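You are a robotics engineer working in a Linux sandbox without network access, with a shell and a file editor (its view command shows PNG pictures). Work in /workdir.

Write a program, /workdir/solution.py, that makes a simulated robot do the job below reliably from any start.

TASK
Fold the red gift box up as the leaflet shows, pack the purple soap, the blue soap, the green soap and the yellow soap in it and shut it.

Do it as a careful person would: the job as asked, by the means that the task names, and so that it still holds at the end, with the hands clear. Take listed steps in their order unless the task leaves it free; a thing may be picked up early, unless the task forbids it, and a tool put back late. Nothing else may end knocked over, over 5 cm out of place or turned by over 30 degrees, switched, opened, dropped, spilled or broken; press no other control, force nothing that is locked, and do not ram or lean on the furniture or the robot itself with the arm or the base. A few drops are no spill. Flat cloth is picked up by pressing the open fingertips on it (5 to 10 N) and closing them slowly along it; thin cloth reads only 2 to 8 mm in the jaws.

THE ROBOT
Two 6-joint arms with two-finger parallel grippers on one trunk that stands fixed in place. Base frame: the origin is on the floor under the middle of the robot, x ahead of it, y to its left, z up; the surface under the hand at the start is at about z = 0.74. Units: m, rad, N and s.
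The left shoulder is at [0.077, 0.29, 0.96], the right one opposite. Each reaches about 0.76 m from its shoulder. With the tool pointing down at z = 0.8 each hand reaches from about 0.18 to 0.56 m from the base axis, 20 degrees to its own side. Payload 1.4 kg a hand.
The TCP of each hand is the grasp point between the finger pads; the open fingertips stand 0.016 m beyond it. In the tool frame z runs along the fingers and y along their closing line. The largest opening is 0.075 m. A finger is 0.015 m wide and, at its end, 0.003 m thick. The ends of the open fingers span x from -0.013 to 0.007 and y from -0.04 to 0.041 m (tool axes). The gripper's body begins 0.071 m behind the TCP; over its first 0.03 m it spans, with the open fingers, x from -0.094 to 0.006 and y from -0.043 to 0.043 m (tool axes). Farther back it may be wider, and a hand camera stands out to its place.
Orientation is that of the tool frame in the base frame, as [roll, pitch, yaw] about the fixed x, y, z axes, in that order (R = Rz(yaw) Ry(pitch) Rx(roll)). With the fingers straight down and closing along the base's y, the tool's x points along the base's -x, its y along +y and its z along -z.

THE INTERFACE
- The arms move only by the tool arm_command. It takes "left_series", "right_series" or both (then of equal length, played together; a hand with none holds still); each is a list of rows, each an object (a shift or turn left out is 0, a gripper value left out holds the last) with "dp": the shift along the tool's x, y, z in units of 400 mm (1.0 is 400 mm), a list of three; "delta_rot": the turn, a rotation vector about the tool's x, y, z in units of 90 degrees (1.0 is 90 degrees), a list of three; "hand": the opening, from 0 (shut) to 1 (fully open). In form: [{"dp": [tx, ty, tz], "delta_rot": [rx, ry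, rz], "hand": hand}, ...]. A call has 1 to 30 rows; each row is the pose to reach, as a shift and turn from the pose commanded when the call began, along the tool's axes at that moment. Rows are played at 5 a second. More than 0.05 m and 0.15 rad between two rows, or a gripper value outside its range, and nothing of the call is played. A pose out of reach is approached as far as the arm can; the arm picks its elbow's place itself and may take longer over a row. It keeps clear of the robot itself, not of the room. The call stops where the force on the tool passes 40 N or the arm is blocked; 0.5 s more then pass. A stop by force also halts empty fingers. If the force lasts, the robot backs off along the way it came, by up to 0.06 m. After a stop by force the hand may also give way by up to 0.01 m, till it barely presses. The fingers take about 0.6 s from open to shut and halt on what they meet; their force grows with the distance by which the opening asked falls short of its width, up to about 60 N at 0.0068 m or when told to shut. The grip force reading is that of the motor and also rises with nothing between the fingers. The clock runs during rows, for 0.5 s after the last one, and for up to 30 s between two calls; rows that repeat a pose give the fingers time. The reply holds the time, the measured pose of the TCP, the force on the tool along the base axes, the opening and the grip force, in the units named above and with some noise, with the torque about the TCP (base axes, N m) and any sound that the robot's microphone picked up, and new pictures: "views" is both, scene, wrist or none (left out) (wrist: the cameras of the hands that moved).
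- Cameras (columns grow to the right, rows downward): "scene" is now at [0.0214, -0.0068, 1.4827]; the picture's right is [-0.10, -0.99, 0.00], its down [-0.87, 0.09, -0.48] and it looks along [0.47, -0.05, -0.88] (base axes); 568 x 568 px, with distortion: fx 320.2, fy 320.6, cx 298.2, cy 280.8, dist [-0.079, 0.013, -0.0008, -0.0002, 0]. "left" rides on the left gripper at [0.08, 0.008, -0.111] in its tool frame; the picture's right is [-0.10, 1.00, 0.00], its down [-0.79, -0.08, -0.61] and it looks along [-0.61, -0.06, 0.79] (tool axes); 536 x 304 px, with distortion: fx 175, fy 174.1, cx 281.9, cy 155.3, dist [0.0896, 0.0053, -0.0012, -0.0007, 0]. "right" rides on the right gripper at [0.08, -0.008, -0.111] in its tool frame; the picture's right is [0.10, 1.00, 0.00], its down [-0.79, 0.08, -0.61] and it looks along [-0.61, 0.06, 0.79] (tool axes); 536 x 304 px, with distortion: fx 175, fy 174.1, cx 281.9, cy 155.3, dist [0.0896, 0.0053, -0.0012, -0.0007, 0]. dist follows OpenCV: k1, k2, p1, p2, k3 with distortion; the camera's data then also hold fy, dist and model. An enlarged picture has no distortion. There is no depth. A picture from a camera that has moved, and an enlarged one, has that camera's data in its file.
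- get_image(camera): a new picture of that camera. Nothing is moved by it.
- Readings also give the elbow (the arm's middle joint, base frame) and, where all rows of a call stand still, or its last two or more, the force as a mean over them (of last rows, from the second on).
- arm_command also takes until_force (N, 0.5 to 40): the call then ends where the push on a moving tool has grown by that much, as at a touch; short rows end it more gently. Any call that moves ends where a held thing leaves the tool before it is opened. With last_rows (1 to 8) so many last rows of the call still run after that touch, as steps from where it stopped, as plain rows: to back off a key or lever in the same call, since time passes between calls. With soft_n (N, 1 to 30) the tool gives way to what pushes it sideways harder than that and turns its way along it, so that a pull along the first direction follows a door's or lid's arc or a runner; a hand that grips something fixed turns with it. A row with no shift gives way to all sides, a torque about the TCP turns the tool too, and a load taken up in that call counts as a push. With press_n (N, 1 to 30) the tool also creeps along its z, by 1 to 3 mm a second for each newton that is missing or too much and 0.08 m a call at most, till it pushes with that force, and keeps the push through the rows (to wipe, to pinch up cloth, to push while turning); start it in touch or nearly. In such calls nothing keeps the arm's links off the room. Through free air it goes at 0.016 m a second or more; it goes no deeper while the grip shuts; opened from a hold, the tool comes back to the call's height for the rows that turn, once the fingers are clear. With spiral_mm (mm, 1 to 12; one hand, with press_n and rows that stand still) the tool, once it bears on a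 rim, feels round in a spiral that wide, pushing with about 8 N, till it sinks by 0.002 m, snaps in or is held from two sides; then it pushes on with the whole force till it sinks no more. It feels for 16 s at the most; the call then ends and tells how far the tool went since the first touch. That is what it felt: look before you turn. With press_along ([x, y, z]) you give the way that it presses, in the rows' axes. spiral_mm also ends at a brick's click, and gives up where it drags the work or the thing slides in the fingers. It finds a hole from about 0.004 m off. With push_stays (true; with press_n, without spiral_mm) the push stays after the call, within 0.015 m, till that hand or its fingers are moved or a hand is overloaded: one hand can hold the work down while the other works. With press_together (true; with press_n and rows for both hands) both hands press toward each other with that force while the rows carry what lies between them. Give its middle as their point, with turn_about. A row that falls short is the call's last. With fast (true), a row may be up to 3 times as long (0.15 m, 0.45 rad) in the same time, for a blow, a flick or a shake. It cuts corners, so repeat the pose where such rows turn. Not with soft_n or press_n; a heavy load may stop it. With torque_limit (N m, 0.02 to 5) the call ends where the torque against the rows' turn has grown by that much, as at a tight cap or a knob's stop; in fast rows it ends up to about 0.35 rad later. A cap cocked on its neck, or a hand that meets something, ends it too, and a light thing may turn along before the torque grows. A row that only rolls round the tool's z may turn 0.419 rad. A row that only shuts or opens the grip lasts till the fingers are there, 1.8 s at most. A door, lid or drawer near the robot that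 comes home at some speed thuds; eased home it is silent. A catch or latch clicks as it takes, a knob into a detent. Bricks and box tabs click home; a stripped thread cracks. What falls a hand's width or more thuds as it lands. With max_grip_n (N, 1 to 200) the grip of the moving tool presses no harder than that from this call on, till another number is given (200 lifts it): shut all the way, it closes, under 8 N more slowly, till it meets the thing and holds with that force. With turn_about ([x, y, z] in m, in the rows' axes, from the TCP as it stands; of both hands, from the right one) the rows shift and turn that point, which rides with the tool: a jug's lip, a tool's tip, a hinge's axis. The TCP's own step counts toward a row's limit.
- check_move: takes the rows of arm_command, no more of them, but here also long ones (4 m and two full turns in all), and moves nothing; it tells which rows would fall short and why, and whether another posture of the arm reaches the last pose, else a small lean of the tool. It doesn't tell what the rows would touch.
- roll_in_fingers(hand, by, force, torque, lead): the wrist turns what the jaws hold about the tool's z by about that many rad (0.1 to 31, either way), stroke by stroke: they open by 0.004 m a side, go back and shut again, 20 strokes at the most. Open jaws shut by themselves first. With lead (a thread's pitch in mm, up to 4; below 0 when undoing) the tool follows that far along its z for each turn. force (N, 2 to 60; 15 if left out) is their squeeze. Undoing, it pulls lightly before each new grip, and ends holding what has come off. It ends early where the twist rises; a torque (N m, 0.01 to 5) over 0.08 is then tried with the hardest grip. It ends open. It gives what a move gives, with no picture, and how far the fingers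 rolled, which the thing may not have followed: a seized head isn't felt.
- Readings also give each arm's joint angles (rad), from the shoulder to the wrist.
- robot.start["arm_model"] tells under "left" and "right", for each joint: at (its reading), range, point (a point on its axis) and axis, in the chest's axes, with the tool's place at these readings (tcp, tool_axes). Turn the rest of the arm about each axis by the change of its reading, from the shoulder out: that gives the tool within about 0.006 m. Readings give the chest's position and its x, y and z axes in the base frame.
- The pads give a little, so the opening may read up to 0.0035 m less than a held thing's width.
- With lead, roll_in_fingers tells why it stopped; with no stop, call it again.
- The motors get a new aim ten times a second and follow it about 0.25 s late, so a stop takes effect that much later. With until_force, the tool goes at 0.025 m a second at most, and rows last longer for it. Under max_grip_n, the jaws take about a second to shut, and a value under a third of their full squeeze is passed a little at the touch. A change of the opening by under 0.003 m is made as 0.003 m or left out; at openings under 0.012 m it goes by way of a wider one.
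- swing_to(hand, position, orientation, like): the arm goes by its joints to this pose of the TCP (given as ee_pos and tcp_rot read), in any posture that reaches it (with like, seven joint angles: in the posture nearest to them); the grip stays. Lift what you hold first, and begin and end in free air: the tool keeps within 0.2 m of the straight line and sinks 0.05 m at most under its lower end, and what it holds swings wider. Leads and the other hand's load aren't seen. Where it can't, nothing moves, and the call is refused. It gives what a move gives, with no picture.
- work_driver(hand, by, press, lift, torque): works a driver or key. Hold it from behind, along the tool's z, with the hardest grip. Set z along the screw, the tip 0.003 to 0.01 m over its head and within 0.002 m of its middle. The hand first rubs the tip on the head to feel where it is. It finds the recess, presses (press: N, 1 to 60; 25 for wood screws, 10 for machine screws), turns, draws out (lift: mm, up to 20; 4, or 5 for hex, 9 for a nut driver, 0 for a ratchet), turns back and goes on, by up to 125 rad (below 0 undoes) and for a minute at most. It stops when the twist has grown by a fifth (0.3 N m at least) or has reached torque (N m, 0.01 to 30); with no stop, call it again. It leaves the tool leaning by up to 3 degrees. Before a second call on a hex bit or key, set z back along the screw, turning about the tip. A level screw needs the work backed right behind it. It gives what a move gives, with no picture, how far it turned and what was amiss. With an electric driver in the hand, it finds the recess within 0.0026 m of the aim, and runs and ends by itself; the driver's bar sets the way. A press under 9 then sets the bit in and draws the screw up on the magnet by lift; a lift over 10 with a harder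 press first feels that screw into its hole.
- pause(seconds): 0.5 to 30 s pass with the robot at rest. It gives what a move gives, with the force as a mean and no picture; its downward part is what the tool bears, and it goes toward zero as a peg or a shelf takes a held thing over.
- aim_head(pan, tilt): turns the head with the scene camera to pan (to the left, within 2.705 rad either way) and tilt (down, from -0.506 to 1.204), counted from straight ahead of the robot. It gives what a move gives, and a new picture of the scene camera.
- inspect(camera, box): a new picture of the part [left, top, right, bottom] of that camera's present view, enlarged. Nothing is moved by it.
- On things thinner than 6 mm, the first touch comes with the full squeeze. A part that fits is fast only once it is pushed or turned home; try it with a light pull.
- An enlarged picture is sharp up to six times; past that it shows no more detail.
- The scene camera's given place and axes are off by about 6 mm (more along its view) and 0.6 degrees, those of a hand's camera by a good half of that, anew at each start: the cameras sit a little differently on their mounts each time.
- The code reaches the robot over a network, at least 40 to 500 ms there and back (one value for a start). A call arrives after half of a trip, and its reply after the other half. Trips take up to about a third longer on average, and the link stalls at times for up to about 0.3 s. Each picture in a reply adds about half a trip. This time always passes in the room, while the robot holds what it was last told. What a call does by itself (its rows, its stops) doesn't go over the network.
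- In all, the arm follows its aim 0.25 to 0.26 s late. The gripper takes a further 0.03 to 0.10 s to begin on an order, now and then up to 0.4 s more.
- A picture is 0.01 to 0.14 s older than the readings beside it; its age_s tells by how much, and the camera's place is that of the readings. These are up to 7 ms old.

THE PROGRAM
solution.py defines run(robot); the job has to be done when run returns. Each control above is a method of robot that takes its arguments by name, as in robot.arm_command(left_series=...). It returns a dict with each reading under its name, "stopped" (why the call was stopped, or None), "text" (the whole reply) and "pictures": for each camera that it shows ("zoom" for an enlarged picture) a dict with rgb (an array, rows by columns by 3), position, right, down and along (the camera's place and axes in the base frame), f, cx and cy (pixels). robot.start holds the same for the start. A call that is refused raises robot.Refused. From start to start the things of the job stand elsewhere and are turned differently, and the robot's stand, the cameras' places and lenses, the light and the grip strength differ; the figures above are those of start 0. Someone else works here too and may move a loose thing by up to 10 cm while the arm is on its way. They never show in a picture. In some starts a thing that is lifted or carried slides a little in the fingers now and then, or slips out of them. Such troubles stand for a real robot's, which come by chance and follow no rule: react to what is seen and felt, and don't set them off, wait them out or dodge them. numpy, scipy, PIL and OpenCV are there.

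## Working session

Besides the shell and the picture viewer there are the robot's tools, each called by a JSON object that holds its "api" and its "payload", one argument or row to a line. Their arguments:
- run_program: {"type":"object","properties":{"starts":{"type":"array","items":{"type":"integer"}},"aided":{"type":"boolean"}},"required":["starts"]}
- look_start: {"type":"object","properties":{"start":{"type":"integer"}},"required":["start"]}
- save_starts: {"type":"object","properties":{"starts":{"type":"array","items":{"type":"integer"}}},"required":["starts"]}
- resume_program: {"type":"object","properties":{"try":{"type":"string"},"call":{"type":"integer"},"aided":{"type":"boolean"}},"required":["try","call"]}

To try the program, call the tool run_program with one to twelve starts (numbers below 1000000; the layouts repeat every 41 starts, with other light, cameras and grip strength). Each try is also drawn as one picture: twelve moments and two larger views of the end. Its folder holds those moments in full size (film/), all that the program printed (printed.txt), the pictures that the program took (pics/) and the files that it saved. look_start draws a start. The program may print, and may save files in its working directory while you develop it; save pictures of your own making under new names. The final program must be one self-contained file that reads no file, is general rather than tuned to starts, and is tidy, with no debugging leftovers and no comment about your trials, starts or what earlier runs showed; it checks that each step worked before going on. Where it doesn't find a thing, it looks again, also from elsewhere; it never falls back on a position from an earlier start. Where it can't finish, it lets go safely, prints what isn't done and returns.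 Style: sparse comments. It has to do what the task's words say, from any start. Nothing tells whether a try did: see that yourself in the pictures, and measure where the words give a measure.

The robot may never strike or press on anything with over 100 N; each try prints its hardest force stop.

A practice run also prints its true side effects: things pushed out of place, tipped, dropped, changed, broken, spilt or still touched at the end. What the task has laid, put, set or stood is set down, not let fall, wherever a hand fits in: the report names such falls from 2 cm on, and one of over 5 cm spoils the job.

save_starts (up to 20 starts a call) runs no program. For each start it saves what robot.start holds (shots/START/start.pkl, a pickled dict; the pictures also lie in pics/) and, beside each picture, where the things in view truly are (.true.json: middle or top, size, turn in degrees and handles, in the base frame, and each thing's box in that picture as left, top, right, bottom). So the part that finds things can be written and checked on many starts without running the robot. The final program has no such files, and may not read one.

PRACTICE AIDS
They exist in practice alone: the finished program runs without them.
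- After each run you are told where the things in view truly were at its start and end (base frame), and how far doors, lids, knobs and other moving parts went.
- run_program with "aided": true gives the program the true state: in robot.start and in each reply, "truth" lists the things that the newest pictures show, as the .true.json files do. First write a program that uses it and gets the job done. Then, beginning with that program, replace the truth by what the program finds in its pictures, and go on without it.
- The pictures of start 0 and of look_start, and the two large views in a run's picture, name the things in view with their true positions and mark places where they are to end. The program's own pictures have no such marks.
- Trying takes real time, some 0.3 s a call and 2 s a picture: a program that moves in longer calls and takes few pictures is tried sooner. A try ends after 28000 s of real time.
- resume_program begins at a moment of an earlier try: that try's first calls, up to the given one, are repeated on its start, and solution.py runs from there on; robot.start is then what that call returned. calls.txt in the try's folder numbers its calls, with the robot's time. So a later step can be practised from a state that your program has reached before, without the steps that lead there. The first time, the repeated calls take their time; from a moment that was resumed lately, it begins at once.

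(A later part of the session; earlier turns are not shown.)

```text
truly, at the start (base frame, m): red gift box middle [0.326, -0.212, 0.741], turned 121.0 degrees; soap middle [0.64, 0.171, 0.75], turned -104.0 degrees; red gift box inside top [0.325, -0.213, 0.743], turned 121.0 degrees; soap middle [0.516, -0.014, 0.75], turned -117.0 degrees; soap middle [0.606, -0.173, 0.75], turned 16.0 degrees; soap middle [0.502, 0.113, 0.75], turned 51.0 degrees; red gift box right side middle [0.267, -0.113, 0.741], turned to 0.0 degrees (shut 90.0, open 0.0); red gift box right front ear middle [0.363, -0.056, 0.741], turned to -0.0 degrees (shut 90.0, open 0.0); red gift box front wall middle [0.421, -0.155, 0.741], turned to -0.0 degrees (shut 90.0, open 0.0); red gift box right back ear middle [0.173, -0.17, 0.741], turned to 0.0 degrees (shut 90.0, open 0.0); red gift box back wall middle [0.231, -0.269, 0.741], turned to -0.0 degrees (shut 90.0, open 0.0); red gift box wall top middle [0.445, -0.141, 0.741], turned to -0.0 degrees (shut 90.0, open 0.0); red gift box inner wall middle [0.468, -0.128, 0.741], turned to 0.0 degrees (shut 90.0, open 0.0); red gift box left side middle [0.386, -0.312, 0.741], turned to 0.0 degrees (shut 90.0, open 0.0); red gift box left front ear middle [0.482, -0.254, 0.741], turned to -0.0 degrees (shut 90.0, open 0.0); red gift box left back ear middle [0.291, -0.368, 0.741], turned to 0.0 degrees (shut 90.0, open 0.0)
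truly, at the end (base frame, m): red gift box middle [0.495, 0.049, 0.741], turned 146.0 degrees; red gift box inside top [0.494, 0.047, 0.743], turned 146.0 degrees; soap middle [0.545, 0.048, 0.753], turned -34.0 degrees; gift box leaflet middle [0.476, -0.426, 0.875], turned -134.0 degrees; red gift box back wall middle [0.447, -0.024, 0.766], turned to 87.5 degrees (shut 90.0, open 0.0)
truly, parts that move: red gift box right side turns from 90 (shut) to 0 (open) degrees: 0 at the start, -0.1 to 161.1 on the way, 89.6 at the end; red gift box right front ear turns from 90 (shut) to 0 (open) degrees: -0 at the start, -78.2 to 157 on the way, 89.6 at the end; red gift box front wall turns from 90 (shut) to 0 (open) degrees: -0 at the start, -0.1 to 91 on the way, 89.4 at the end; red gift box right back ear turns from 90 (shut) to 0 (open) degrees: 0 at the start, -78.2 to 172 on the way, 89.1 at the end; red gift box back wall turns from 90 (shut) to 0 (open) degrees: -0 at the start, -0.5 to 88.2 on the way, 87.5 at the end; red gift box wall top turns from 90 (shut) to 0 (open) degrees: -0 at the start, -0 to 89 on the way, 86.4 at the end; red gift box inner wall turns from 90 (shut) to 0 (open) degrees: 0 at the start, -0.1 to 118.7 on the way, 92.8 at the end; red gift box left side turns from 90 (shut) to 0 (open) degrees: 0 at the start, 0 to 159.8 on the way, 89.1 at the end
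cal10 cal10 plan !64:slip pkL(81) draw(82) pkL(8) draw(85) pkL(2) pkL(9) pkL(0) dra side+L=26 side+L=87 side-R=85 fe+L=80 tow tow fe-R=82 tow frontL !282:slip=39,5,12 rollL prs !316:click, click=90,79,89 tow be+R=88 be-R=90 tow wing+L=59 wing+L=93 wing-R=91 flapR=63 lidR=31,0 backR=19,44 soapgone PKL(3) PKL(6) PKL(4) PKL(2) shutR=87,91,86 DONE | n=557 clock=1222 t=2759

start 214: the program ran to its end; ended at 1176 s after 506 calls; force stops 0; side effects: none; picture: runs/104_start214/film.png
truly, at the start (base frame, m): red gift box middle [0.312, -0.211, 0.741], turned 134.0 degrees; soap middle [0.439, -0.004, 0.75], turned 66.0 degrees; red gift box inside top [0.311, -0.213, 0.743], turned 134.0 degrees; soap middle [0.507, 0.053, 0.75], turned -39.0 degrees; soap middle [0.56, -0.1, 0.75], turned 132.0 degrees; soap middle [0.632, 0.061, 0.75], turned -78.0 degrees; red gift box right front ear middle [0.313, -0.05, 0.741], turned to -0.0 degrees (shut 90.0, open 0.0); red gift box right side middle [0.232, -0.128, 0.741], turned to 0.0 degrees (shut 90.0, open 0.0); red gift box back wall middle [0.233, -0.289, 0.741], turned to -0.0 degrees (shut 90.0, open 0.0); red gift box inner wall middle [0.431, -0.096, 0.741], turned to 0.0 degrees (shut 90.0, open 0.0); red gift box front wall middle [0.392, -0.134, 0.741], turned to -0.0 degrees (shut 90.0, open 0.0); red gift box right back ear middle [0.153, -0.205, 0.741], turned to 0.0 degrees (shut 90.0, open 0.0); red gift box wall top middle [0.411, -0.115, 0.741], turned to -0.0 degrees (shut 90.0, open 0.0); red gift box left side middle [0.393, -0.294, 0.741], turned to 0.0 degrees (shut 90.0, open 0.0); red gift box left back ear middle [0.314, -0.371, 0.741], turned to 0.0 degrees (shut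 90.0, open 0.0); red gift box left front ear middle [0.474, -0.216, 0.741], turned to -0.0 degrees (shut 90.0, open 0.0)
truly, at the end (base frame, m): red gift box middle [0.556, -0.048, 0.741], turned 134.0 degrees; soap middle [0.504, -0.046, 0.753], turned -48.0 degrees; soap middle [0.552, -0.102, 0.753], turned -46.0 degrees; gift box leaflet middle [0.432, -0.469, 0.875], turned -135.0 degrees; red gift box left back ear middle [0.54, -0.152, 0.766], turned to 89.4 degrees (shut 90.0, open 0.0); red gift box back wall middle [0.493, -0.108, 0.766], turned to 87.5 degrees (shut 90.0, open 0.0); red gift box right back ear middle [0.451, -0.058, 0.766], turned to 89.4 degrees (shut 90.0, open 0.0); red gift box lid middle [0.551, -0.052, 0.787], turned to 94.5 degrees (shut 90.0, open 0.0); red gift box left lid wing middle [0.613, -0.114, 0.768], turned to 89.0 degrees (shut 90.0, open 0.0)
truly, parts that move: red gift box right front ear turns from 90 (shut) to 0 (open) degrees: -0 at the start, -23 to 142 on the way, 89.6 at the end; red gift box right side turns from 90 (shut) to 0 (open) degrees: 0 at the start, 0 to 146.8 on the way, 89.6 at the end; red gift box back wall turns from 90 (shut) to 0 (open) degrees: -0 at the start, -0.8 to 89.4 on the way, 87.5 at the end; red gift box inner wall turns from 90 (shut) to 0 (open) degrees: 0 at the start, 0 to 123.6 on the way, 93.5 at the end; red gift box front wall turns from 90 (shut) to 0 (open) degrees: -0 at the start, -0.2 to 93.4 on the way, 89.4 at the end; red gift box right back ear turns from 90 (shut) to 0 (open) degrees: 0 at the start, -27.9 to 172 on the way, 89.4 at the end; red gift box wall top turns from 90 (shut) to 0 (open) degrees: -0 at the start, -0.3 to 88.2 on the way, 85.6 at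 the end; red gift box left side turns from 90 (shut) to 0 (open) degrees: 0 at the start, 0 to 152 on the way, 89 at the end
cal10 cal10 plan pkL(5) pkL(3) pkR(2) side+L=84 tow side-R=86 fe+L=78 tow fe-R=79 plan pkL(3) tow frontL !224:slip=41,5,12 rollL !263:slip prs !269:slip !275:click, click=90,81,90 tow be+L=91 be-R=91 wing+L=91 wing-R=90 plan tow flapR=61 lidR=28,0 plan pkL(2) tow backR=20,40 PKL(1) PKL(1) PKL(5) PKL(0) shutR=87,96,37 DONE | n=505 clock=1170 t=3015

start 217: the program ran to its end; ended at 1347 s after 573 calls; force stops 1, the hardest at 40 N; side effects: none; picture: runs/104_start217/film.png
truly, at the start (base frame, m): red gift box middle [0.351, 0.117, 0.741], turned 156.0 degrees; soap middle [0.27, 0.339, 0.75], turned -143.0 degrees; red gift box inside top [0.351, 0.116, 0.743], turned 156.0 degrees; soap middle [0.396, 0.469, 0.75], turned -81.0 degrees; soap middle [0.555, 0.561, 0.75], turned -75.0 degrees; soap middle [0.308, 0.481, 0.75], turned 178.0 degrees; red gift box back wall middle [0.306, 0.016, 0.741], turned to -0.0 degrees (shut 90.0, open 0.0); red gift box right back ear middle [0.201, 0.064, 0.741], turned to 0.0 degrees (shut 90.0, open 0.0); red gift box lid middle [0.263, -0.08, 0.741], turned to -0.0 degrees (shut 90.0, open 0.0); red gift box right lid wing middle [0.165, -0.04, 0.741], turned to 0.0 degrees (shut 90.0, open 0.0); red gift box right side middle [0.246, 0.165, 0.741], turned to 0.0 degrees (shut 90.0, open 0.0); red gift box left back ear middle [0.412, -0.03, 0.741], turned to 0.0 degrees (shut 90.0, open 0.0); red gift box right front ear middle [0.292, 0.267, 0.741], turned to -0.0 degrees (shut 90.0, open 0.0); red gift box left lid wing middle [0.358, -0.126, 0.741], turned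 to 0.0 degrees (shut 90.0, open 0.0); red gift box left side middle [0.457, 0.07, 0.741], turned to 0.0 degrees (shut 90.0, open 0.0); red gift box lid flap middle [0.222, -0.172, 0.741], turned to 0.0 degrees (shut 90.0, open 0.0)
truly, at the end (base frame, m): red gift box middle [0.424, -0.094, 0.741], turned -161.0 degrees; soap middle [0.373, -0.074, 0.753], turned -161.0 degrees; red gift box inside top [0.424, -0.096, 0.743], turned -161.0 degrees; soap middle [0.456, -0.044, 0.753], turned -160.0 degrees; soap middle [0.399, -0.141, 0.753], turned 19.0 degrees; soap middle [0.476, -0.114, 0.753], turned 19.0 degrees; red gift box right lid wing middle [0.366, -0.195, 0.855], turned to 88.9 degrees (shut 90.0, open 0.0); red gift box lid flap middle [0.447, -0.16, 0.955], turned to -6.4 degrees (shut 90.0, open 0.0); red gift box right back ear middle [0.39, -0.195, 0.766], turned to 88.4 degrees (shut 90.0, open 0.0); red gift box lid middle [0.455, -0.184, 0.857], turned to 54.8 degrees (shut 90.0, open 0.0); red gift box right side middle [0.337, -0.124, 0.766], turned to 89.3 degrees (shut 90.0, open 0.0); red gift box back wall middle [0.457, -0.191, 0.76], turned to 50.9 degrees (shut 90.0, open 0.0); red gift box left lid wing middle [0.532, -0.137, 0.855], turned to 86.7 degrees (shut 90.0, open 0.0); red gift box left back ear middle [0.513, -0.153, 0.766], turned to 88.1 degrees (shut 90.0, open 0.0); red gift box wall top middle [0.396, -0.016, 0.79], turned to 81.2 degrees (shut 90.0, open 0.0); red gift box front wall middle [0.395, -0.012, 0.766], turned to 89.5 degrees (shut 90.0, open 0.0)
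truly, parts that move: red gift box back wall turns from 90 (shut) to 0 (open) degrees: -0 at the start, -0.2 to 88 on the way, 50.9 at the end; red gift box right back ear turns from 90 (shut) to 0 (open) degrees: 0 at the start, -50.9 to 172 on the way, 88.4 at the end; red gift box lid turns from 90 (shut) to 0 (open) degrees: -0 at the start, -0.1 to 94.1 on the way, 54.8 at the end; red gift box right lid wing turns from 90 (shut) to 0 (open) degrees: 0 at the start, 0 to 172 on the way, 88.9 at the end; red gift box right side turns from 90 (shut) to 0 (open) degrees: 0 at the start, 0 to 152.5 on the way, 89.3 at the end; red gift box left back ear turns from 90 (shut) to 0 (open) degrees: 0 at the start, -56.1 to 172 on the way, 88.1 at the end; red gift box right front ear turns from 90 (shut) to 0 (open) degrees: -0 at the start, -42.9 to 147 on the way, 89.6 at the end; red gift box left lid wing turns from 90 (shut) to 0 (open) degrees: 0 at the start, -0.1 to 167.5 on the way, 86.7 at the end
cal10 cal10 plan pkL(6) dra side-L=83 tow side+L=87 fe+L=76 tow fe-R=77 tow frontL !200:slip=41,6,13 tow rollL !236:slip prs !245:click, click=89,77,87 be-R=91 tow be+R=91 tow wing-R=66 wing-R=86 tow wing+R=90 flapR=57 lidR=36,0 backR=12,51 backR !434:stop=16,48 PKL(1) PKL(7) PKL(3) PKL(2) shutR=44,51,31 shutR=54,44,0 shutR=51,50,0 shutR=52,51,0 shutR=52,51,0 shutR=55,51,0 shutR=57,50,0 shutR=53,53,0 shutR=53,52,0 FAILED the shut does not stay folded | n=572 clock=1341 t=3527

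start 221: the program ran to its end; ended at 1237 s after 501 calls; force stops 0; side effects: none; picture: runs/104_start221/film.png
truly, at the start (base frame, m): red gift box middle [0.293, -0.216, 0.741], turned 102.0 degrees; soap middle [0.503, -0.033, 0.75], turned -107.0 degrees; red gift box inside top [0.292, -0.216, 0.743], turned 102.0 degrees; soap middle [0.554, 0.113, 0.75], turned -79.0 degrees; soap middle [0.71, -0.16, 0.75], turned -39.0 degrees; soap middle [0.618, -0.057, 0.75], turned -87.0 degrees; red gift box front wall middle [0.402, -0.193, 0.741], turned to -0.0 degrees (shut 90.0, open 0.0); red gift box left side middle [0.318, -0.329, 0.741], turned to 0.0 degrees (shut 90.0, open 0.0); red gift box wall top middle [0.428, -0.187, 0.741], turned to -0.0 degrees (shut 90.0, open 0.0); red gift box left front ear middle [0.428, -0.305, 0.741], turned to -0.0 degrees (shut 90.0, open 0.0); red gift box back wall middle [0.185, -0.24, 0.741], turned to -0.0 degrees (shut 90.0, open 0.0); red gift box right side middle [0.269, -0.103, 0.741], turned to 0.0 degrees (shut 90.0, open 0.0); red gift box inner wall middle [0.455, -0.181, 0.741], turned to -0.0 degrees (shut 90.0, open 0.0); gift box leaflet middle [0.467, -0.432, 0.875], turned -135.0 degrees; red gift box left back ear middle [0.21, -0.352, 0.741], turned to 0.0 degrees (shut 90.0, open 0.0); red gift box right front ear middle [0.379, -0.079, 0.741], turned to -0.0 degrees (shut 90.0, open 0.0)
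truly, at the end (base frame, m): red gift box middle [0.527, -0.005, 0.741], turned 148.0 degrees; soap middle [0.538, -0.057, 0.753], turned -34.0 degrees; red gift box inside top [0.526, -0.007, 0.743], turned 148.0 degrees; soap middle [0.508, 0.041, 0.753], turned -32.0 degrees; soap middle [0.574, 0.0, 0.753], turned -33.0 degrees; soap middle [0.474, -0.016, 0.753], turned -32.0 degrees; gift box leaflet middle [0.467, -0.432, 0.875], turned -135.0 degrees; red gift box back wall middle [0.481, -0.079, 0.766], turned to 87.6 degrees (shut 90.0, open 0.0); red gift box right back ear middle [0.428, -0.041, 0.766], turned to 90.7 degrees (shut 90.0, open 0.0)
truly, parts that move: red gift box front wall turns from 90 (shut) to 0 (open) degrees: -0 at the start, -0.2 to 91.1 on the way, 89.4 at the end; red gift box left side turns from 90 (shut) to 0 (open) degrees: 0 at the start, 0 to 160.5 on the way, 90.2 at the end; red gift box wall top turns from 90 (shut) to 0 (open) degrees: -0 at the start, -0 to 89.9 on the way, 87.9 at the end; red gift box left front ear turns from 90 (shut) to 0 (open) degrees: -0 at the start, -76.6 to 146.4 on the way, 89.6 at the end; red gift box back wall turns from 90 (shut) to 0 (open) degrees: -0 at the start, -0.2 to 87.6 on the way, 87.6 at the end; red gift box right side turns from 90 (shut) to 0 (open) degrees: 0 at the start, 0 to 160.6 on the way, 89.1 at the end; red gift box inner wall turns from 90 (shut) to 0 (open) degrees: -0 at the start, -0 to 121 on the way, 91.3 at the end; red gift box left back ear turns from 90 (shut) to 0 (open) degrees: 0 at the start, -76.5 to 172 on the way, 89.7 at the end
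cal7 cal9 plan pkL(14) pkR(10) pkL(1) pkL(10) dra side+L=90 side-R=86 fe+L=74 tow fe-R=79 tow frontL=40,5,12 rollL prs !259:click, click=89,78,88 be-R=91 tow tow be+L=102 wing+L=63 wing+L=97 wing-R=91 tow flapR=60 lidR=32,0 backR=27,37 PKL(4) PKL(3) PKL(5) PKL(4) shutR=87,92,86 DONE | n=500 clock=1230 t=2895

start 230: the program ran to its end; ended at 1261 s after 510 calls; force stops 1, the hardest at 40 N; side effects: none; picture: runs/104_start230/film.png
truly, at the start (base frame, m): red gift box middle [0.347, -0.042, 0.741], turned 146.0 degrees; soap middle [0.474, 0.14, 0.75], turned -123.0 degrees; red gift box inside top [0.346, -0.043, 0.743], turned 146.0 degrees; soap middle [0.534, 0.237, 0.75], turned 35.0 degrees; soap middle [0.627, -0.034, 0.75], turned 8.0 degrees; soap middle [0.656, 0.233, 0.75], turned 44.0 degrees; red gift box back wall middle [0.285, -0.134, 0.741], turned to -0.0 degrees (shut 90.0, open 0.0); red gift box right side middle [0.251, 0.023, 0.741], turned to 0.0 degrees (shut 90.0, open 0.0); red gift box left side middle [0.443, -0.107, 0.741], turned to 0.0 degrees (shut 90.0, open 0.0); red gift box right back ear middle [0.19, -0.069, 0.741], turned to 0.0 degrees (shut 90.0, open 0.0); red gift box left back ear middle [0.381, -0.198, 0.741], turned to 0.0 degrees (shut 90.0, open 0.0); red gift box front wall middle [0.409, 0.05, 0.741], turned to -0.0 degrees (shut 90.0, open 0.0); red gift box wall top middle [0.425, 0.072, 0.741], turned to -0.0 degrees (shut 90.0, open 0.0); red gift box lid middle [0.226, -0.221, 0.741], turned to 0.0 degrees (shut 90.0, open 0.0); red gift box right front ear middle [0.314, 0.116, 0.741], turned to -0.0 degrees (shut 90.0, open 0.0); red gift box left front ear middle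 [0.506, -0.014, 0.741], turned to -0.0 degrees (shut 90.0, open 0.0)
truly, at the end (base frame, m): red gift box middle [0.53, 0.106, 0.741], turned 145.0 degrees; soap middle [0.579, 0.104, 0.753], turned -35.0 degrees; gift box leaflet middle [0.446, -0.32, 0.875], turned -134.0 degrees; red gift box right side middle [0.455, 0.159, 0.766], turned to 89.7 degrees (shut 90.0, open 0.0); red gift box right lid wing middle [0.457, 0.152, 0.769], turned to 92.9 degrees (shut 90.0, open 0.0)
truly, parts that move: red gift box back wall turns from 90 (shut) to 0 (open) degrees: -0 at the start, -0.8 to 87.5 on the way, 87.5 at the end; red gift box right side turns from 90 (shut) to 0 (open) degrees: 0 at the start, 0 to 160.8 on the way, 89.7 at the end; red gift box left side turns from 90 (shut) to 0 (open) degrees: 0 at the start, 0 to 160.8 on the way, 89.2 at the end; red gift box right back ear turns from 90 (shut) to 0 (open) degrees: 0 at the start, -77.1 to 172 on the way, 89.4 at the end; red gift box left back ear turns from 90 (shut) to 0 (open) degrees: 0 at the start, -77.4 to 172 on the way, 90.3 at the end; red gift box front wall turns from 90 (shut) to 0 (open) degrees: -0 at the start, -0.2 to 90.8 on the way, 89.4 at the end; red gift box wall top turns from 90 (shut) to 0 (open) degrees: -0 at the start, -0 to 90.6 on the way, 87.8 at the end; red gift box lid turns from 90 (shut) to 0 (open) degrees: 0 at the start, -0.2 to 93.8 on the way, 93.8 at the end
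cal9 cal10 plan pkL(8) pkL(9) pkL(2) dra side+L=87 side-R=88 fe+L=77 tow fe-R=75 tow frontL=39,6,15 tow rollL prs !252:slip !259:click, click=91,84,93 be-R=90 tow be+R=91 wing+L=94 wing-R=92 flapR=64 lidR=32,0 backR !406:stop=0,39 plan pkL(12) backR=22,49 PKL(3) PKL(6) PKL(6) PKL(3) tow shutR=87,91,86 DONE | n=509 clock=1254 t=3057

start 234: the program ran to its end; ended at 916 s after 444 calls; force stops 4, the hardest at 50 N; side effects: none; picture: runs/104_start234/film.png
truly, at the start (base frame, m): red gift box middle [0.429, -0.264, 0.741], turned 179.0 degrees; soap middle [0.436, 0.046, 0.75], turned -48.0 degrees; red gift box inside top [0.429, -0.266, 0.743], turned 179.0 degrees; soap middle [0.383, 0.226, 0.75], turned -151.0 degrees; soap middle [0.554, 0.22, 0.75], turned -149.0 degrees; soap middle [0.695, 0.051, 0.75], turned -168.0 degrees; red gift box right front ear middle [0.316, -0.149, 0.741], turned to -0.0 degrees (shut 90.0, open 0.0); red gift box right side middle [0.314, -0.262, 0.741], turned to 0.0 degrees (shut 90.0, open 0.0); red gift box front wall middle [0.432, -0.154, 0.741], turned to -0.0 degrees (shut 90.0, open 0.0); red gift box wall top middle [0.432, -0.126, 0.741], turned to -0.0 degrees (shut 90.0, open 0.0); red gift box inner wall middle [0.433, -0.099, 0.741], turned to 0.0 degrees (shut 90.0, open 0.0); red gift box right back ear middle [0.311, -0.372, 0.741], turned to 0.0 degrees (shut 90.0, open 0.0); red gift box left front ear middle [0.547, -0.155, 0.741], turned to -0.0 degrees (shut 90.0, open 0.0); red gift box back wall middle [0.426, -0.375, 0.741], turned to -0.0 degrees (shut 90.0, open 0.0); red gift box left side middle [0.545, -0.267, 0.741], turned to 0.0 degrees (shut 90.0, open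 0.0); red gift box right lid wing middle [0.318, -0.481, 0.741], turned to 0.0 degrees (shut 90.0, open 0.0)
truly, at the end (base frame, m): red gift box middle [0.399, 0.14, 0.742], turned -158.0 degrees; soap middle [0.661, 0.22, 0.75], turned -9.0 degrees; red gift box inside top [0.399, 0.139, 0.743], turned -158.0 degrees; soap middle [0.624, 0.301, 0.75], turned 180.0 degrees; soap middle [0.703, 0.143, 0.75], turned -170.0 degrees; soap middle [0.527, 0.3, 0.75], turned 91.0 degrees; red gift box wall top middle [0.355, 0.249, 0.783], turned to 35.2 degrees (shut 90.0, open 0.0); red gift box inner wall middle [0.364, 0.228, 0.795], turned to 70.9 degrees (shut 90.0, open 0.0); red gift box left side middle [0.487, 0.176, 0.765], turned to 80.2 degrees (shut 90.0, open 0.0); red gift box right side middle [0.31, 0.105, 0.765], turned to 81.3 degrees (shut 90.0, open 0.0); red gift box right lid wing middle [0.382, -0.103, 0.742], turned to 0.2 degrees (shut 90.0, open 0.0); red gift box right back ear middle [0.337, 0.001, 0.763], turned to -30.9 degrees (shut 90.0, open 0.0); red gift box lid flap middle [0.516, -0.155, 0.742], turned to 0.1 degrees (shut 90.0, open 0.0); red gift box left back ear middle [0.535, 0.077, 0.764], turned to -16.3 degrees (shut 90.0, open 0.0); red gift box back wall middle [0.439, 0.037, 0.741], turned to -0.0 degrees (shut 90.0, open 0.0); red gift box lid middle [0.478, -0.061, 0.741], turned to 0.0 degrees (shut 90.0, open 0.0)
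truly, parts that move: red gift box right front ear turns from 90 (shut) to 0 (open) degrees: -0 at the start, -60.8 to 158.3 on the way, 81.2 at the end; red gift box right side turns from 90 (shut) to 0 (open) degrees: 0 at the start, 0 to 156.7 on the way, 81.3 at the end; red gift box front wall turns from 90 (shut) to 0 (open) degrees: -0 at the start, -0.2 to 91.8 on the way, 51.8 at the end; red gift box wall top turns from 90 (shut) to 0 (open) degrees: -0 at the start, -0.1 to 63.4 on the way, 35.2 at the end; red gift box inner wall turns from 90 (shut) to 0 (open) degrees: 0 at the start, 0 to 121.7 on the way, 70.9 at the end; red gift box right back ear turns from 90 (shut) to 0 (open) degrees: 0 at the start, -60.8 to 0.4 on the way, -30.9 at the end; red gift box left front ear turns from 90 (shut) to 0 (open) degrees: -0 at the start, -35.1 to 148.2 on the way, 79.8 at the end; red gift box back wall turns from 90 (shut) to 0 (open) degrees: -0 at the start, -2 to 0.4 on the way, -0 at the end
cal10 cal10 plan pkL(7) pkL(4) pkL(5) pkL(4) dra dra dra side+L=82 tow side-R=80 fe+L=78 tow fe-L=76 tow frontL=40,6,15 plan rollL !283:slip !287:slip prs prs prs prs prs prs=49,45,61 rollL !337:stop=48,46,62 rollL !352:stop=48,47,63 rollL !367:stop=49,46,62 rollL=49,45,61 rollL !398:stop=53,46,62 rollL=50,46,62 rollL=50,45,62 tow=50,45,62 FAILED the inner does not stay folded | n=443 clock=908 t=2528
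```

```bash
cd /workdir; pkill -f dev/dry.py; cat /tmp/dryB.txt | tail -30; for r in 205 217 212; do echo == $r; grep -n "STOP" runs/104_start$r/log.txt | cut -c1-260 | head -30; done
```

```text
3 p1L p3L p2R p0L drag[170,45] s s f T f REPLAN p2L T f T f T b b T w w f l b PK0L PK1L PK2L PK3L shut OK | 330 188s
34 p1L p0L p2L hookL80/59 hookL80/40 p3R s T s f T f T f f b T b T w w T f l b PK0L PK1L PK2L PK3L shut OK | 334 128s
6 p0L p3L p2L s T s f T f T f f b b T w w f l b PK0L PK1L PK2L PK3L shut OK | 307 243s
14 p0L p3L p2R p1L drag[170,180] s s f T f REPLAN p2L p1L T f T f b b T w w f l b PK0L PK1L PK2R PK3L shut OK | 337 653s
17 p0L p3L p1L p2L drag[145,180] s T s T f T f T f T f b b T w w f l b PK0L PK1L PK2L PK3L T shut OK | 336 242s
22 p0L p3R p2L p1L s T s f T f T f T f b b T w w f l b PK0L PK1L PK2L PK3R shut OK | 315 146s
4 hookL80/41 p1L p2L p0L p3L drag[145,135] s s f T f T f T f b T b w w T f l b PK0L PK1L PK2L PK3L shut OK | 335 160s
10 p2L p1L p0L s T s f T f T f f b T b w w f l b PK0L PK1L PK2L PK3L shut OK | 305 219s
11 p1L p3L p2L p0L drag[170,180] s s f T f T f f b T b w w f l b PK0L PK1L PK2L PK3L shut OK | 320 107s
13 p0L p2L p3L drag[145,225] s s f T f T f T f b b T w w f l b PK0L PK1L PK2L PK3L shut OK | 317 116s
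15 p2L p0L p1L drag[170,90] s s f T f T f f b T b w w f l b PK0L PK1L PK2L PK3L shut OK | 313 91s
18 p1L p3R p2R p0L p2L s T s f T f T f f b T b w w f l b PK0L PK1L PK2L PK3L shut OK | 319 143s
19 p0L p1L p2L p3L drag[195,135] s T s f T f T f f b b T w w f l b PK0L PK1L PK2L PK3L shut OK | 326 102s
== 205
208:     STOP 328 5 9 right e[-6 -6 -19] L[[0.0, 0.0, -12.8]] F[-1 -2 1] q[0.26 1.07 1.03 0.86 1.12 0.07]
425:     STOP 633 19 19 right e[8 55 -33] L[[0.6513341669580508, 1.23864790252512, -0.8552866049010593]] F[0 22 6] q[0.54 0.99 1.16 0.62 1.31 1.1 ] left e[-15 -41 -3] L[[-0.22322460625960383, -0.4245081931242551, 0.0]] F[0 -18 1] q[-0.07  1.05  1.26  0.42  1.0
430:     STOP 643 19 19 right e[1 66 -28] L[[0.732997754055345, 1.192140560515679, -0.8552866049010591]] F[2 19 -1] q[ 0.74  1.01  1.    0.94  1.51 -1.77] left e[-11 -33 -7] L[[-0.2512122706572469, -0.4085692425288584, 0.0]] F[0 -13 1] q[-0.1   1.15  1.18  0.3
435:     STOP 655 19 19 right e[-9 56 -31] L[[0.7866147065114647, 1.1574636611905786, -0.8552866049010589]] F[2 21 11] q[ 0.73  0.84  1.43  0.41  1.51 -1.72] left e[-12 -38 -1] L[[-0.2695878199651463, -0.39668480963583014, 0.0]] F[0 -13 3] q[-0.12  1.14  1.25 
452:     STOP 684 19 19 right e[12 55 -33] L[[0.7437072888122196, 1.1854890518450152, -0.8552866049010588]] F[2 20 1] q[0.48 1.05 1.07 0.74 1.14 1.09] left e[-15 -41 -1] L[[-0.2548826318951533, -0.4062896440072951, 0.0]] F[-1 -15 0] q[-0.05  1.11  1.18  0.41  
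457:     STOP 694 19 19 right e[1 67 -30] L[[0.7824355800316467, 1.160292802088057, -0.8552866049010587]] F[2 21 0] q[ 0.74  0.98  1.07  0.91  1.52 -1.74] left e[-11 -33 -7] L[[-0.2681555538407952, -0.39765441002673557, 0.0]] F[0 -11 1] q[-0.08  1.16  1.18  0.
462:     STOP 704 19 19 right e[2 67 -30] L[[0.8444352929203084, 1.1159811197092042, -0.8552866049010588]] F[1 16 2] q[0.72 1.   1.02 0.88 1.87 1.34] left e[-11 -30 -1] L[[-0.28940403457445113, -0.382467953744369, 0.0]] F[0 -9 2] q[-0.1   1.18  1.19  0.34  0.7
470:     STOP 719 19 19 right e[20 52 -30] L[[0.7790587434303312, 1.1625628145444749, -0.8552866049010589]] F[5 19 0] q[0.5  1.02 1.13 0.69 1.13 1.12] left e[-18 -42 0] L[[-0.2669982477159651, -0.3984323864672389, 0.0]] F[-3 -15 1] q[-0.05  1.1   1.22  0.36  0
478:     STOP 734 19 19 right e[2 65 -27] L[[0.7955391587657662, 1.1513480231220588, -0.8552866049010586]] F[1 17 0] q[ 0.73  0.95  1.11  0.89  1.51 -1.74] left e[-11 -33 -7] L[[-0.2726463994802562, -0.3945888641609484, 0.0]] F[0 -11 0] q[-0.07  1.15  1.25  0.
== 217
307:     STOP 436 15 18 right e[-2 -10 0] L[[0.0, 0.0, -3.9999999999999925]] F[2 -1 1] q[ 0.18  0.95  1.72  0.48  0.58 -0.13] left e[4 -1 0] L[[0.0, 0.0, -5.9999999999999885]] F[0 0 0] q[ 0.44  0.54  2.23 -0.06  1.   -0.49]
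== 212
370:     STOP 526 19 19 right e[7 62 -38] L[[0.7708820769995761, 1.1680007049816505, -0.8552866049010602]] F[-1 23 8] q[0.68 0.99 1.16 0.6  1.41 1.29] left e[-10 -38 -5] L[[-0.26419594862417034, -0.4002960549392778, 0.0]] F[0 -15 1] q[-0.21  1.09  1.25  0.49  
375:     STOP 536 19 19 right e[-9 56 -37] L[[0.8226731543592456, 1.1321191211941537, -0.8552866049010602]] F[0 21 8] q[ 0.81  0.93  1.25  0.52  1.38 -1.63] left e[-8 -42 -5] L[[-0.28194573581154736, -0.38799875376998283, 0.0]] F[1 -16 1] q[-0.23  1.03  1.43  
```

```bash
cd /workdir; cat src/k_fold.py; cat dev/j.sh
```

```text
class Stroke:
    """Plays one way of a path for each hand; the first hand leads. The readings tell how far its soft arm lags,
    and its force is adjusted to that."""

    def __init__(self, rig, place, *parts):
        self.rig, (self.hand, self.work, _) = rig, parts[0]
        self.helpers = [who for who, _, _ in parts[1:]]
        self.poses = {who: place @ path.poses[way] for who, path, way in parts}
        self.loads = {who: loads_at(place, path.loads[way]) for who, path, way in parts}
        self.openings = {who: path.openings for who, path, _ in parts}
        self.stops = {row for _, path, _ in parts for row in (*path.marks, *path.steered, *path.grips)}
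        self.done, self.extra, self.grip = 1, np.zeros(3), 200

    def get_set(self):
        for who in self.helpers + [self.hand]:
            if not self.rig.travel(who, self.poses[who][0], self.openings[who][0]):
                raise Stopped

    def miss(self, hand=None):
        return (self.poses[hand or self.hand][self.done - 1] - self.rig.where(hand or self.hand))[:3, 3]

    def advance(self, end):
        pushing = self.loads[self.hand].any(1)
        lasting = np.cumprod(pushing[self.done:end])[:, None]
        rows = {}
        for who in self.poses:
            poses, loads, openings = (v[who][self.done:end] for v in (self.poses, self.loads, self.openings))
            extra = self.extra * lasting * (1 if who == self.hand else -LEVEL)
            rows[who] = list(zip(self.rig.loaded(who, poses, loads[:, :3] + extra, loads[:, 3:]), openings))
        self.grip = self.work.grips.get(self.done, self.grip)
        if not self.rig.play(rows, max_grip_n=self.grip):
            raise Stopped
        self.done, self.extra = end, self.extra * lasting[-1]
        for who in self.helpers:
            miss = self.miss(who)
            if max(np.linalg.norm(miss[:2]), abs(miss[2])) > (0.012 if self.loads[who][end - 1, 2] else 0.03):
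                raise Stopped

    def repeat(self):
        self.done -= 1
        self.advance(self.done + 1)

    def bear(self, hand):
        """Lifts or lowers a hand a little that doesn't bear down as hard as it should. Gives the excess force."""
        wanted = -self.loads[hand][self.done - 1, 2]
        excess = (self.rig.reply[hand + "_force"][2] - wanted - 2) * (wanted > 3)
        self.rig.trim[hand] += UP * (excess - np.clip(excess, -2, 2)) / 4500
        return excess

    def steer(self, tolerance):
        end, axes = self.done, self.work.steered[self.done]
        push = self.loads[self.hand][end - 1, :3] * axes
        for attempt in range(4):
            miss = self.miss() * axes
            if not push.any() and (np.linalg.norm(miss) > 0.018 or self.rig.reply[self.hand + "_force"][2] > 22):
                raise Stopped
            if push.any():
                self.extra += 0.8 * self.rig.force_for(self.hand, self.poses[self.hand][end - 1], miss)
                self.extra *= 8 / max(8, np.linalg.norm(self.extra))
            else:
                self.rig.trim[self.hand] = np.clip(self.rig.trim[self.hand] + 0.8 * miss, -0.015, 0.015)
            lag = miss @ unit(push) if push.any() else 2 * np.linalg.norm(miss)
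            if attempt == 3 and lag > 0.014:
                raise Stopped
            if attempt == 3 or lag < tolerance:
                return
            self.repeat()

    def latch(self):
        """The other hand bears down on the double wall, and the leading one then pinches its tabs into their slots."""
        rig, helper, opening, T = self.rig, self.helpers[0], self.rig.opening[self.hand], self.rig.aim(self.hand)

        def pinch():
            for height, slide in ((0, 0), (0.004, -0.009), (0.004, -0.009)):
                if not rig.clicks:
                    high, low = shifted(T, height * UP), shifted(T, slide * UP)
                    rig.play({self.hand: [(high, opening)] * 2 + [(high, opening - 0.0038)] * 4
                              + [(low, opening - 0.0038)] * 3 + [(low, opening)] * 3 + [T]})

        for across, force in ((0, 27), (-4, 30), (4, 30), (-8, 30), (0, 32), (8, 32)):
            if not rig.clicks:
                start = shifted(self.poses[helper][self.done], across * MM * rig.box.T[:3, 1])
                press(rig, helper, start, force, meanwhile=pinch)
        self.done += 2
        rig.travel(helper, self.poses[helper][self.done])

    def play(self, last=None):
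        work, last = self.work, last or len(self.work.boxes)
        while self.done < last:
            self.advance(min(stop for stop in (*self.stops, last) if stop > self.done))
            for who in self.helpers * 3:
                if self.bear(who) > -7:
                    break
                self.repeat()
            mark, miss = work.marks.get(self.done), self.miss()
            if (mark == "held" and np.linalg.norm(miss[:2]) > 0.016) or (mark == "press" and miss[2] > 0.011):
                raise Stopped
            if mark == "table":
                self.poses[self.hand] = shifted(self.poses[self.hand], -np.clip(miss[2], -0.008, 0.008) * UP)
            if mark == "press":
                self.bear(self.hand)
            if mark == "latch":
                self.latch()
            if self.done in work.steered:
                self.steer(0.002 if mark == "deepest" else 0.008)


def perform(rig, job, hand, way, helpers_way):
    """Plays a job with both hands, unless the box has moved by the time they are ready."""
    stroke = Stroke(rig, rig.box.place, (hand, job.work, way), (OTHER[hand], job.helper, helpers_way))
    rig.clicks = 0
    try:
        stroke.get_set()
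        if box_still_there(rig):
            stroke.play()
            rig.box = rig.box.but(job.after)
    except Stopped:
        rig.back_off(hand, OTHER[hand])


def press(rig, hand, start, force, shift=0 * UP, friction=0.4, meanwhile=None):
    """Shut fingertips bear down on a thing, and draw it along the table if a shift is given."""
    path, end = Path(np.zeros(1)), shifted(start, shift)

    def row(T, height=0, force=(0, 0, 0), **more):
        path.add(shifted(T, height * UP)[None], 0, None, force, **more)

    row(start, 0.022)
    row(start, 0.012)
    row(start, 0.005, steer=EVERY_WAY)
    row(start, 0, -0.4 * force * UP, mark="press", times=2)
    for share in (0.6, 0.8):
        row(start, 0, -share * force * UP)
    row(start, 0, -force * UP, mark="press", times=2)
    down = len(path.poses)
    if shift.any():
        pull = force * (friction * unit(shift) - UP)
        for i, T in enumerate(between(start, end, 0.012)):
            row(T, 0, pull, mark="press" if i % 4 == 3 else None)
        row(end, 0, pull, mark="deepest", steer=LEVEL)
    row(end, 0, -force * UP)
    for height in (0, 0.012, 0.022):
        row(end, height)
    stroke = Stroke(rig, np.eye(4), (hand, path.stack(), 0))
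    try:
        stroke.get_set()
        stroke.play(down)
        if meanwhile:
            meanwhile()
        stroke.play()
    except Stopped:
        rig.back_off(hand)


def drag_box(rig, goal):
    """Draws the empty box toward the goal by its base, without turning it."""
    shift = goal[:3, 3] - rig.box.place[:3, 3]
    spots = rig.rng.uniform(-1, 1, (800, 1)) * 0.04 * unit(shift) + rig.box.point(0, 0, 3)
    poses = resting(spots, leaning(rig.rng, len(spots), 45))
    options = []
    for hand in SIDE:
        merit = np.minimum(*(rig.merit(hand, shifted(poses, d), 0, touching=True) for d in (0 * shift, shift)))
        value = np.where(merit > 0, np.minimum(merit, 12) - lean_of(poses) / 8, -99)
        options.append((value.max(), hand, np.argmax(value)))
    value, hand, k = max(options)
    if value < -90 or rig.inside():
        return False
    press(rig, hand, poses[k], 11, shift)
    rig.box = rig.box.but(T=shifted(rig.box.T, shift))
    return True


def ways_between(start, goal, bulge):
    """Ways for the box to slide, with the turn made evenly, earlier or later."""
    d = gap(start, goal)
    n = int(max((np.linalg.norm(d[:3]) + 2 * np.linalg.norm(bulge)) / 0.02, abs(d[5]) / 0.07)) + 4
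    t = np.linspace(0, 1, n)
    return [pose(start[:3, 3] + np.outer(shift, d[:3]) + np.outer(np.sin(np.pi * t), bulge),
                 turn(np.outer(spin, d[3:])) @ start[:3, :3])
            for shift, spin in ((t, t), (t, t ** 3), (t ** 3, t), (t ** 0.4, t ** 4), (t ** 4, t ** 0.4))]


def way_for_box(room, box, goal, soaps):
    """The clearest of those ways and its clearance."""
    rim = rim_of(box.but(T=HOME))
    blocks = room.fixtures + list(soaps)

    def clearance(way):
        P = np.array([apply(T, rim) for T in way[1:]])
        return min(0.015, distances(P, blocks).min(), distances(P, ROBOT_BLOCKS[1:]).min() - 0.015,
                   room.depth(way[1:, :3, 3]).min() - 0.065)

    ways = ways_between(box.place, goal, np.zeros(3))
    spare = list(map(clearance, ways))
    if max(spare) < 0.004 < clearance(ways[0][-2:]):
        for depth in (-0.035, 0.035, -0.07, 0.07):
            ways += ways_between(box.place, goal, depth * room.edge[:3, 0])
        spare += [min(0.008, clearance(way)) for way in ways[len(spare):]]
    return ways[np.argmax(spare)], max(spare)


def wall_grips(box):
    """Ways to take the box at HOME by an upright wall."""
    grips, likings = [], []
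    flip, tilt, along = every((1, -1), TILTS, (-0.04, 0, 0.04))
    for name in ("side+", "side-", "front") if folded(box, "inner") else ("side+", "side-"):
        if 55 < box.angles[name] < 110:
            F = box.but(T=HOME).frames[name]
            R = frame(-F[:3, 0], flip[:, None] * F[:3, 1]) @ turn(tilt[:, None] * DEG * EY)
            height = 0.027 + 0.007 * np.abs(np.sin(tilt * DEG))
            grips.append(pose(apply(F, np.c_[height, along, 0 * along + 0.0034 * (name == "front")]), R))
            likings.append(-np.abs(tilt) / 15 - np.abs(along) * 20)
    return np.concatenate(grips), np.concatenate(likings)


def tow_box(rig, goal):
    """Takes the box by a wall and slides it as far toward the goal as one hand can."""
    way = way_for_box(rig.room, rig.box, goal, rig.room.soap_blocks(rig.inside()))[0]
    grips, liking = wall_grips(rig.box)
    options = []
    for hand in SIDE:
        merit = rig.merit(hand, shifted(way[0] @ grips, 0.04 * UP), 0.03)
        for n, place in enumerate(way):
            box = rig.box.but(T=place @ HOME)
            merit = np.minimum(merit, rig.merit(hand, place @ grips, 0.025, box, False, rig.inside() if n else (), True) + 3)
            value = np.where(merit > 2, np.minimum(merit, 10) + liking + 40 * n / len(way), -99)
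            options.append((value.max(), hand, np.argmax(value), n))
    value, hand, k, n = max(options)
    if value < -90 or n < 1:
        return False
    first, last = way[0] @ grips[k], way[n] @ grips[k]
    rig.travel(hand, shifted(first, 0.04 * UP), 0.025)
    if box_still_there(rig):
        rows = [shifted(first, 0.02 * UP), first, first] + [(first, 0)] * 3 + list(way[1:n + 1] @ grips[k])
        rows += [last] * 2 + [(last, 0.022)] * 3 + [shifted(last, 0.02 * UP), shifted(last, 0.045 * UP)]
        if not rig.play({hand: rows}):
            rig.back_off(hand)
        rig.note(rig.box.but(T=way[n] @ HOME))
    rig.stand_aside(hand)
    return True


def move_box(rig, goal):
    """Tells whether a hand could move it at all."""
    lag = np.zeros(6)
    for attempt in range(4):
        aim = nudged(goal, lag)
        if not ((can_turn(rig.box) and tow_box(rig, aim)) or drag_box(rig, aim)):
            return attempt > 0
        expected = rig.box.place
        see_box(rig)
        d = gap(rig.box.place, goal)
        if np.linalg.norm(d[:2]) < 0.012 and (abs(d[5]) < 4 * DEG or not can_turn(rig.box)):
            break
        lag = np.clip(gap(rig.box.place, expected) * [1, 1, 0, 0, 0, 0.2], -0.02, 0.02) * [1, 1, 0, 0, 0, 5]
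    return True


def nominal_jobs():
    box, jobs = Box(HOME), {}
    for name, make in MAKERS.items():
        while not folded(box, name):
            jobs[name] = make(box, name, np.random.default_rng(0))
            box = box.but(jobs[name].after)
    return jobs


def plan_places(rig, jobs, free_order=False):
    """Goes through the jobs in thought, as if the soaps were not there. Gives for each job the box before it
    and the points that the box and the fingers will pass."""
    box, plan, names = rig.box, {}, list(jobs)
    while names:
        pair = [name for name in names[:1 + free_order] if name[:-1] == names[0][:-1]]
        ways = {name: best_way(rig, jobs[name], box.place, thorough=True) for name in pair}
        name, passed = next((name for name in pair if ways[name][0] >= GOOD), None), []
        if name is None:
            value, place, name = -99, None, names[0]
            for first in pair:
                if value < GOOD:
                    order = sorted(names, key=lambda name: name != first)
                    option = find_place(rig, [jobs[name] for name in order], box)
                    if option[0] > value:
                        (value, place), name = option, first
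            if place is not None:
                passed += [box.but(T=T @ HOME).footprint() for T in way_for_box(rig.room, box, place, ())[0]]
                box = box.but(T=place @ HOME)
                ways[name] = best_way(rig, jobs[name], place, thorough=True)
        job, (_, hand, way, helpers_way) = jobs[name], ways[name]
        for path, k in ((job.work, way), (job.helper, helpers_way)) if hand else ():
            passed.append(hand_spheres(box.place @ path.poses[k], path.openings).reshape(-1, 3))
        passed = np.concatenate(passed + [box.footprint()])
        plan[name], box = (box, passed[passed[:, 2] < TABLE + 0.04]), box.but(job.after)
        names.remove(name)
    return plan
j () 
{ 
    awk -v pat="job $2" -v k=$3 '$0 ~ pat {c++} c==k {print; if ($1=="box") exit}' runs/$1/log.txt | sed 's/ x\[0 0 0\]//; s/ L\[0 0 0\]//; s/^ *//; s/  */ /g; s/(the readings.*//; s/front [0-9/]* rim [0-9/]* inner [0-9/]* //' | cut -c1-${4:-150}
}
```

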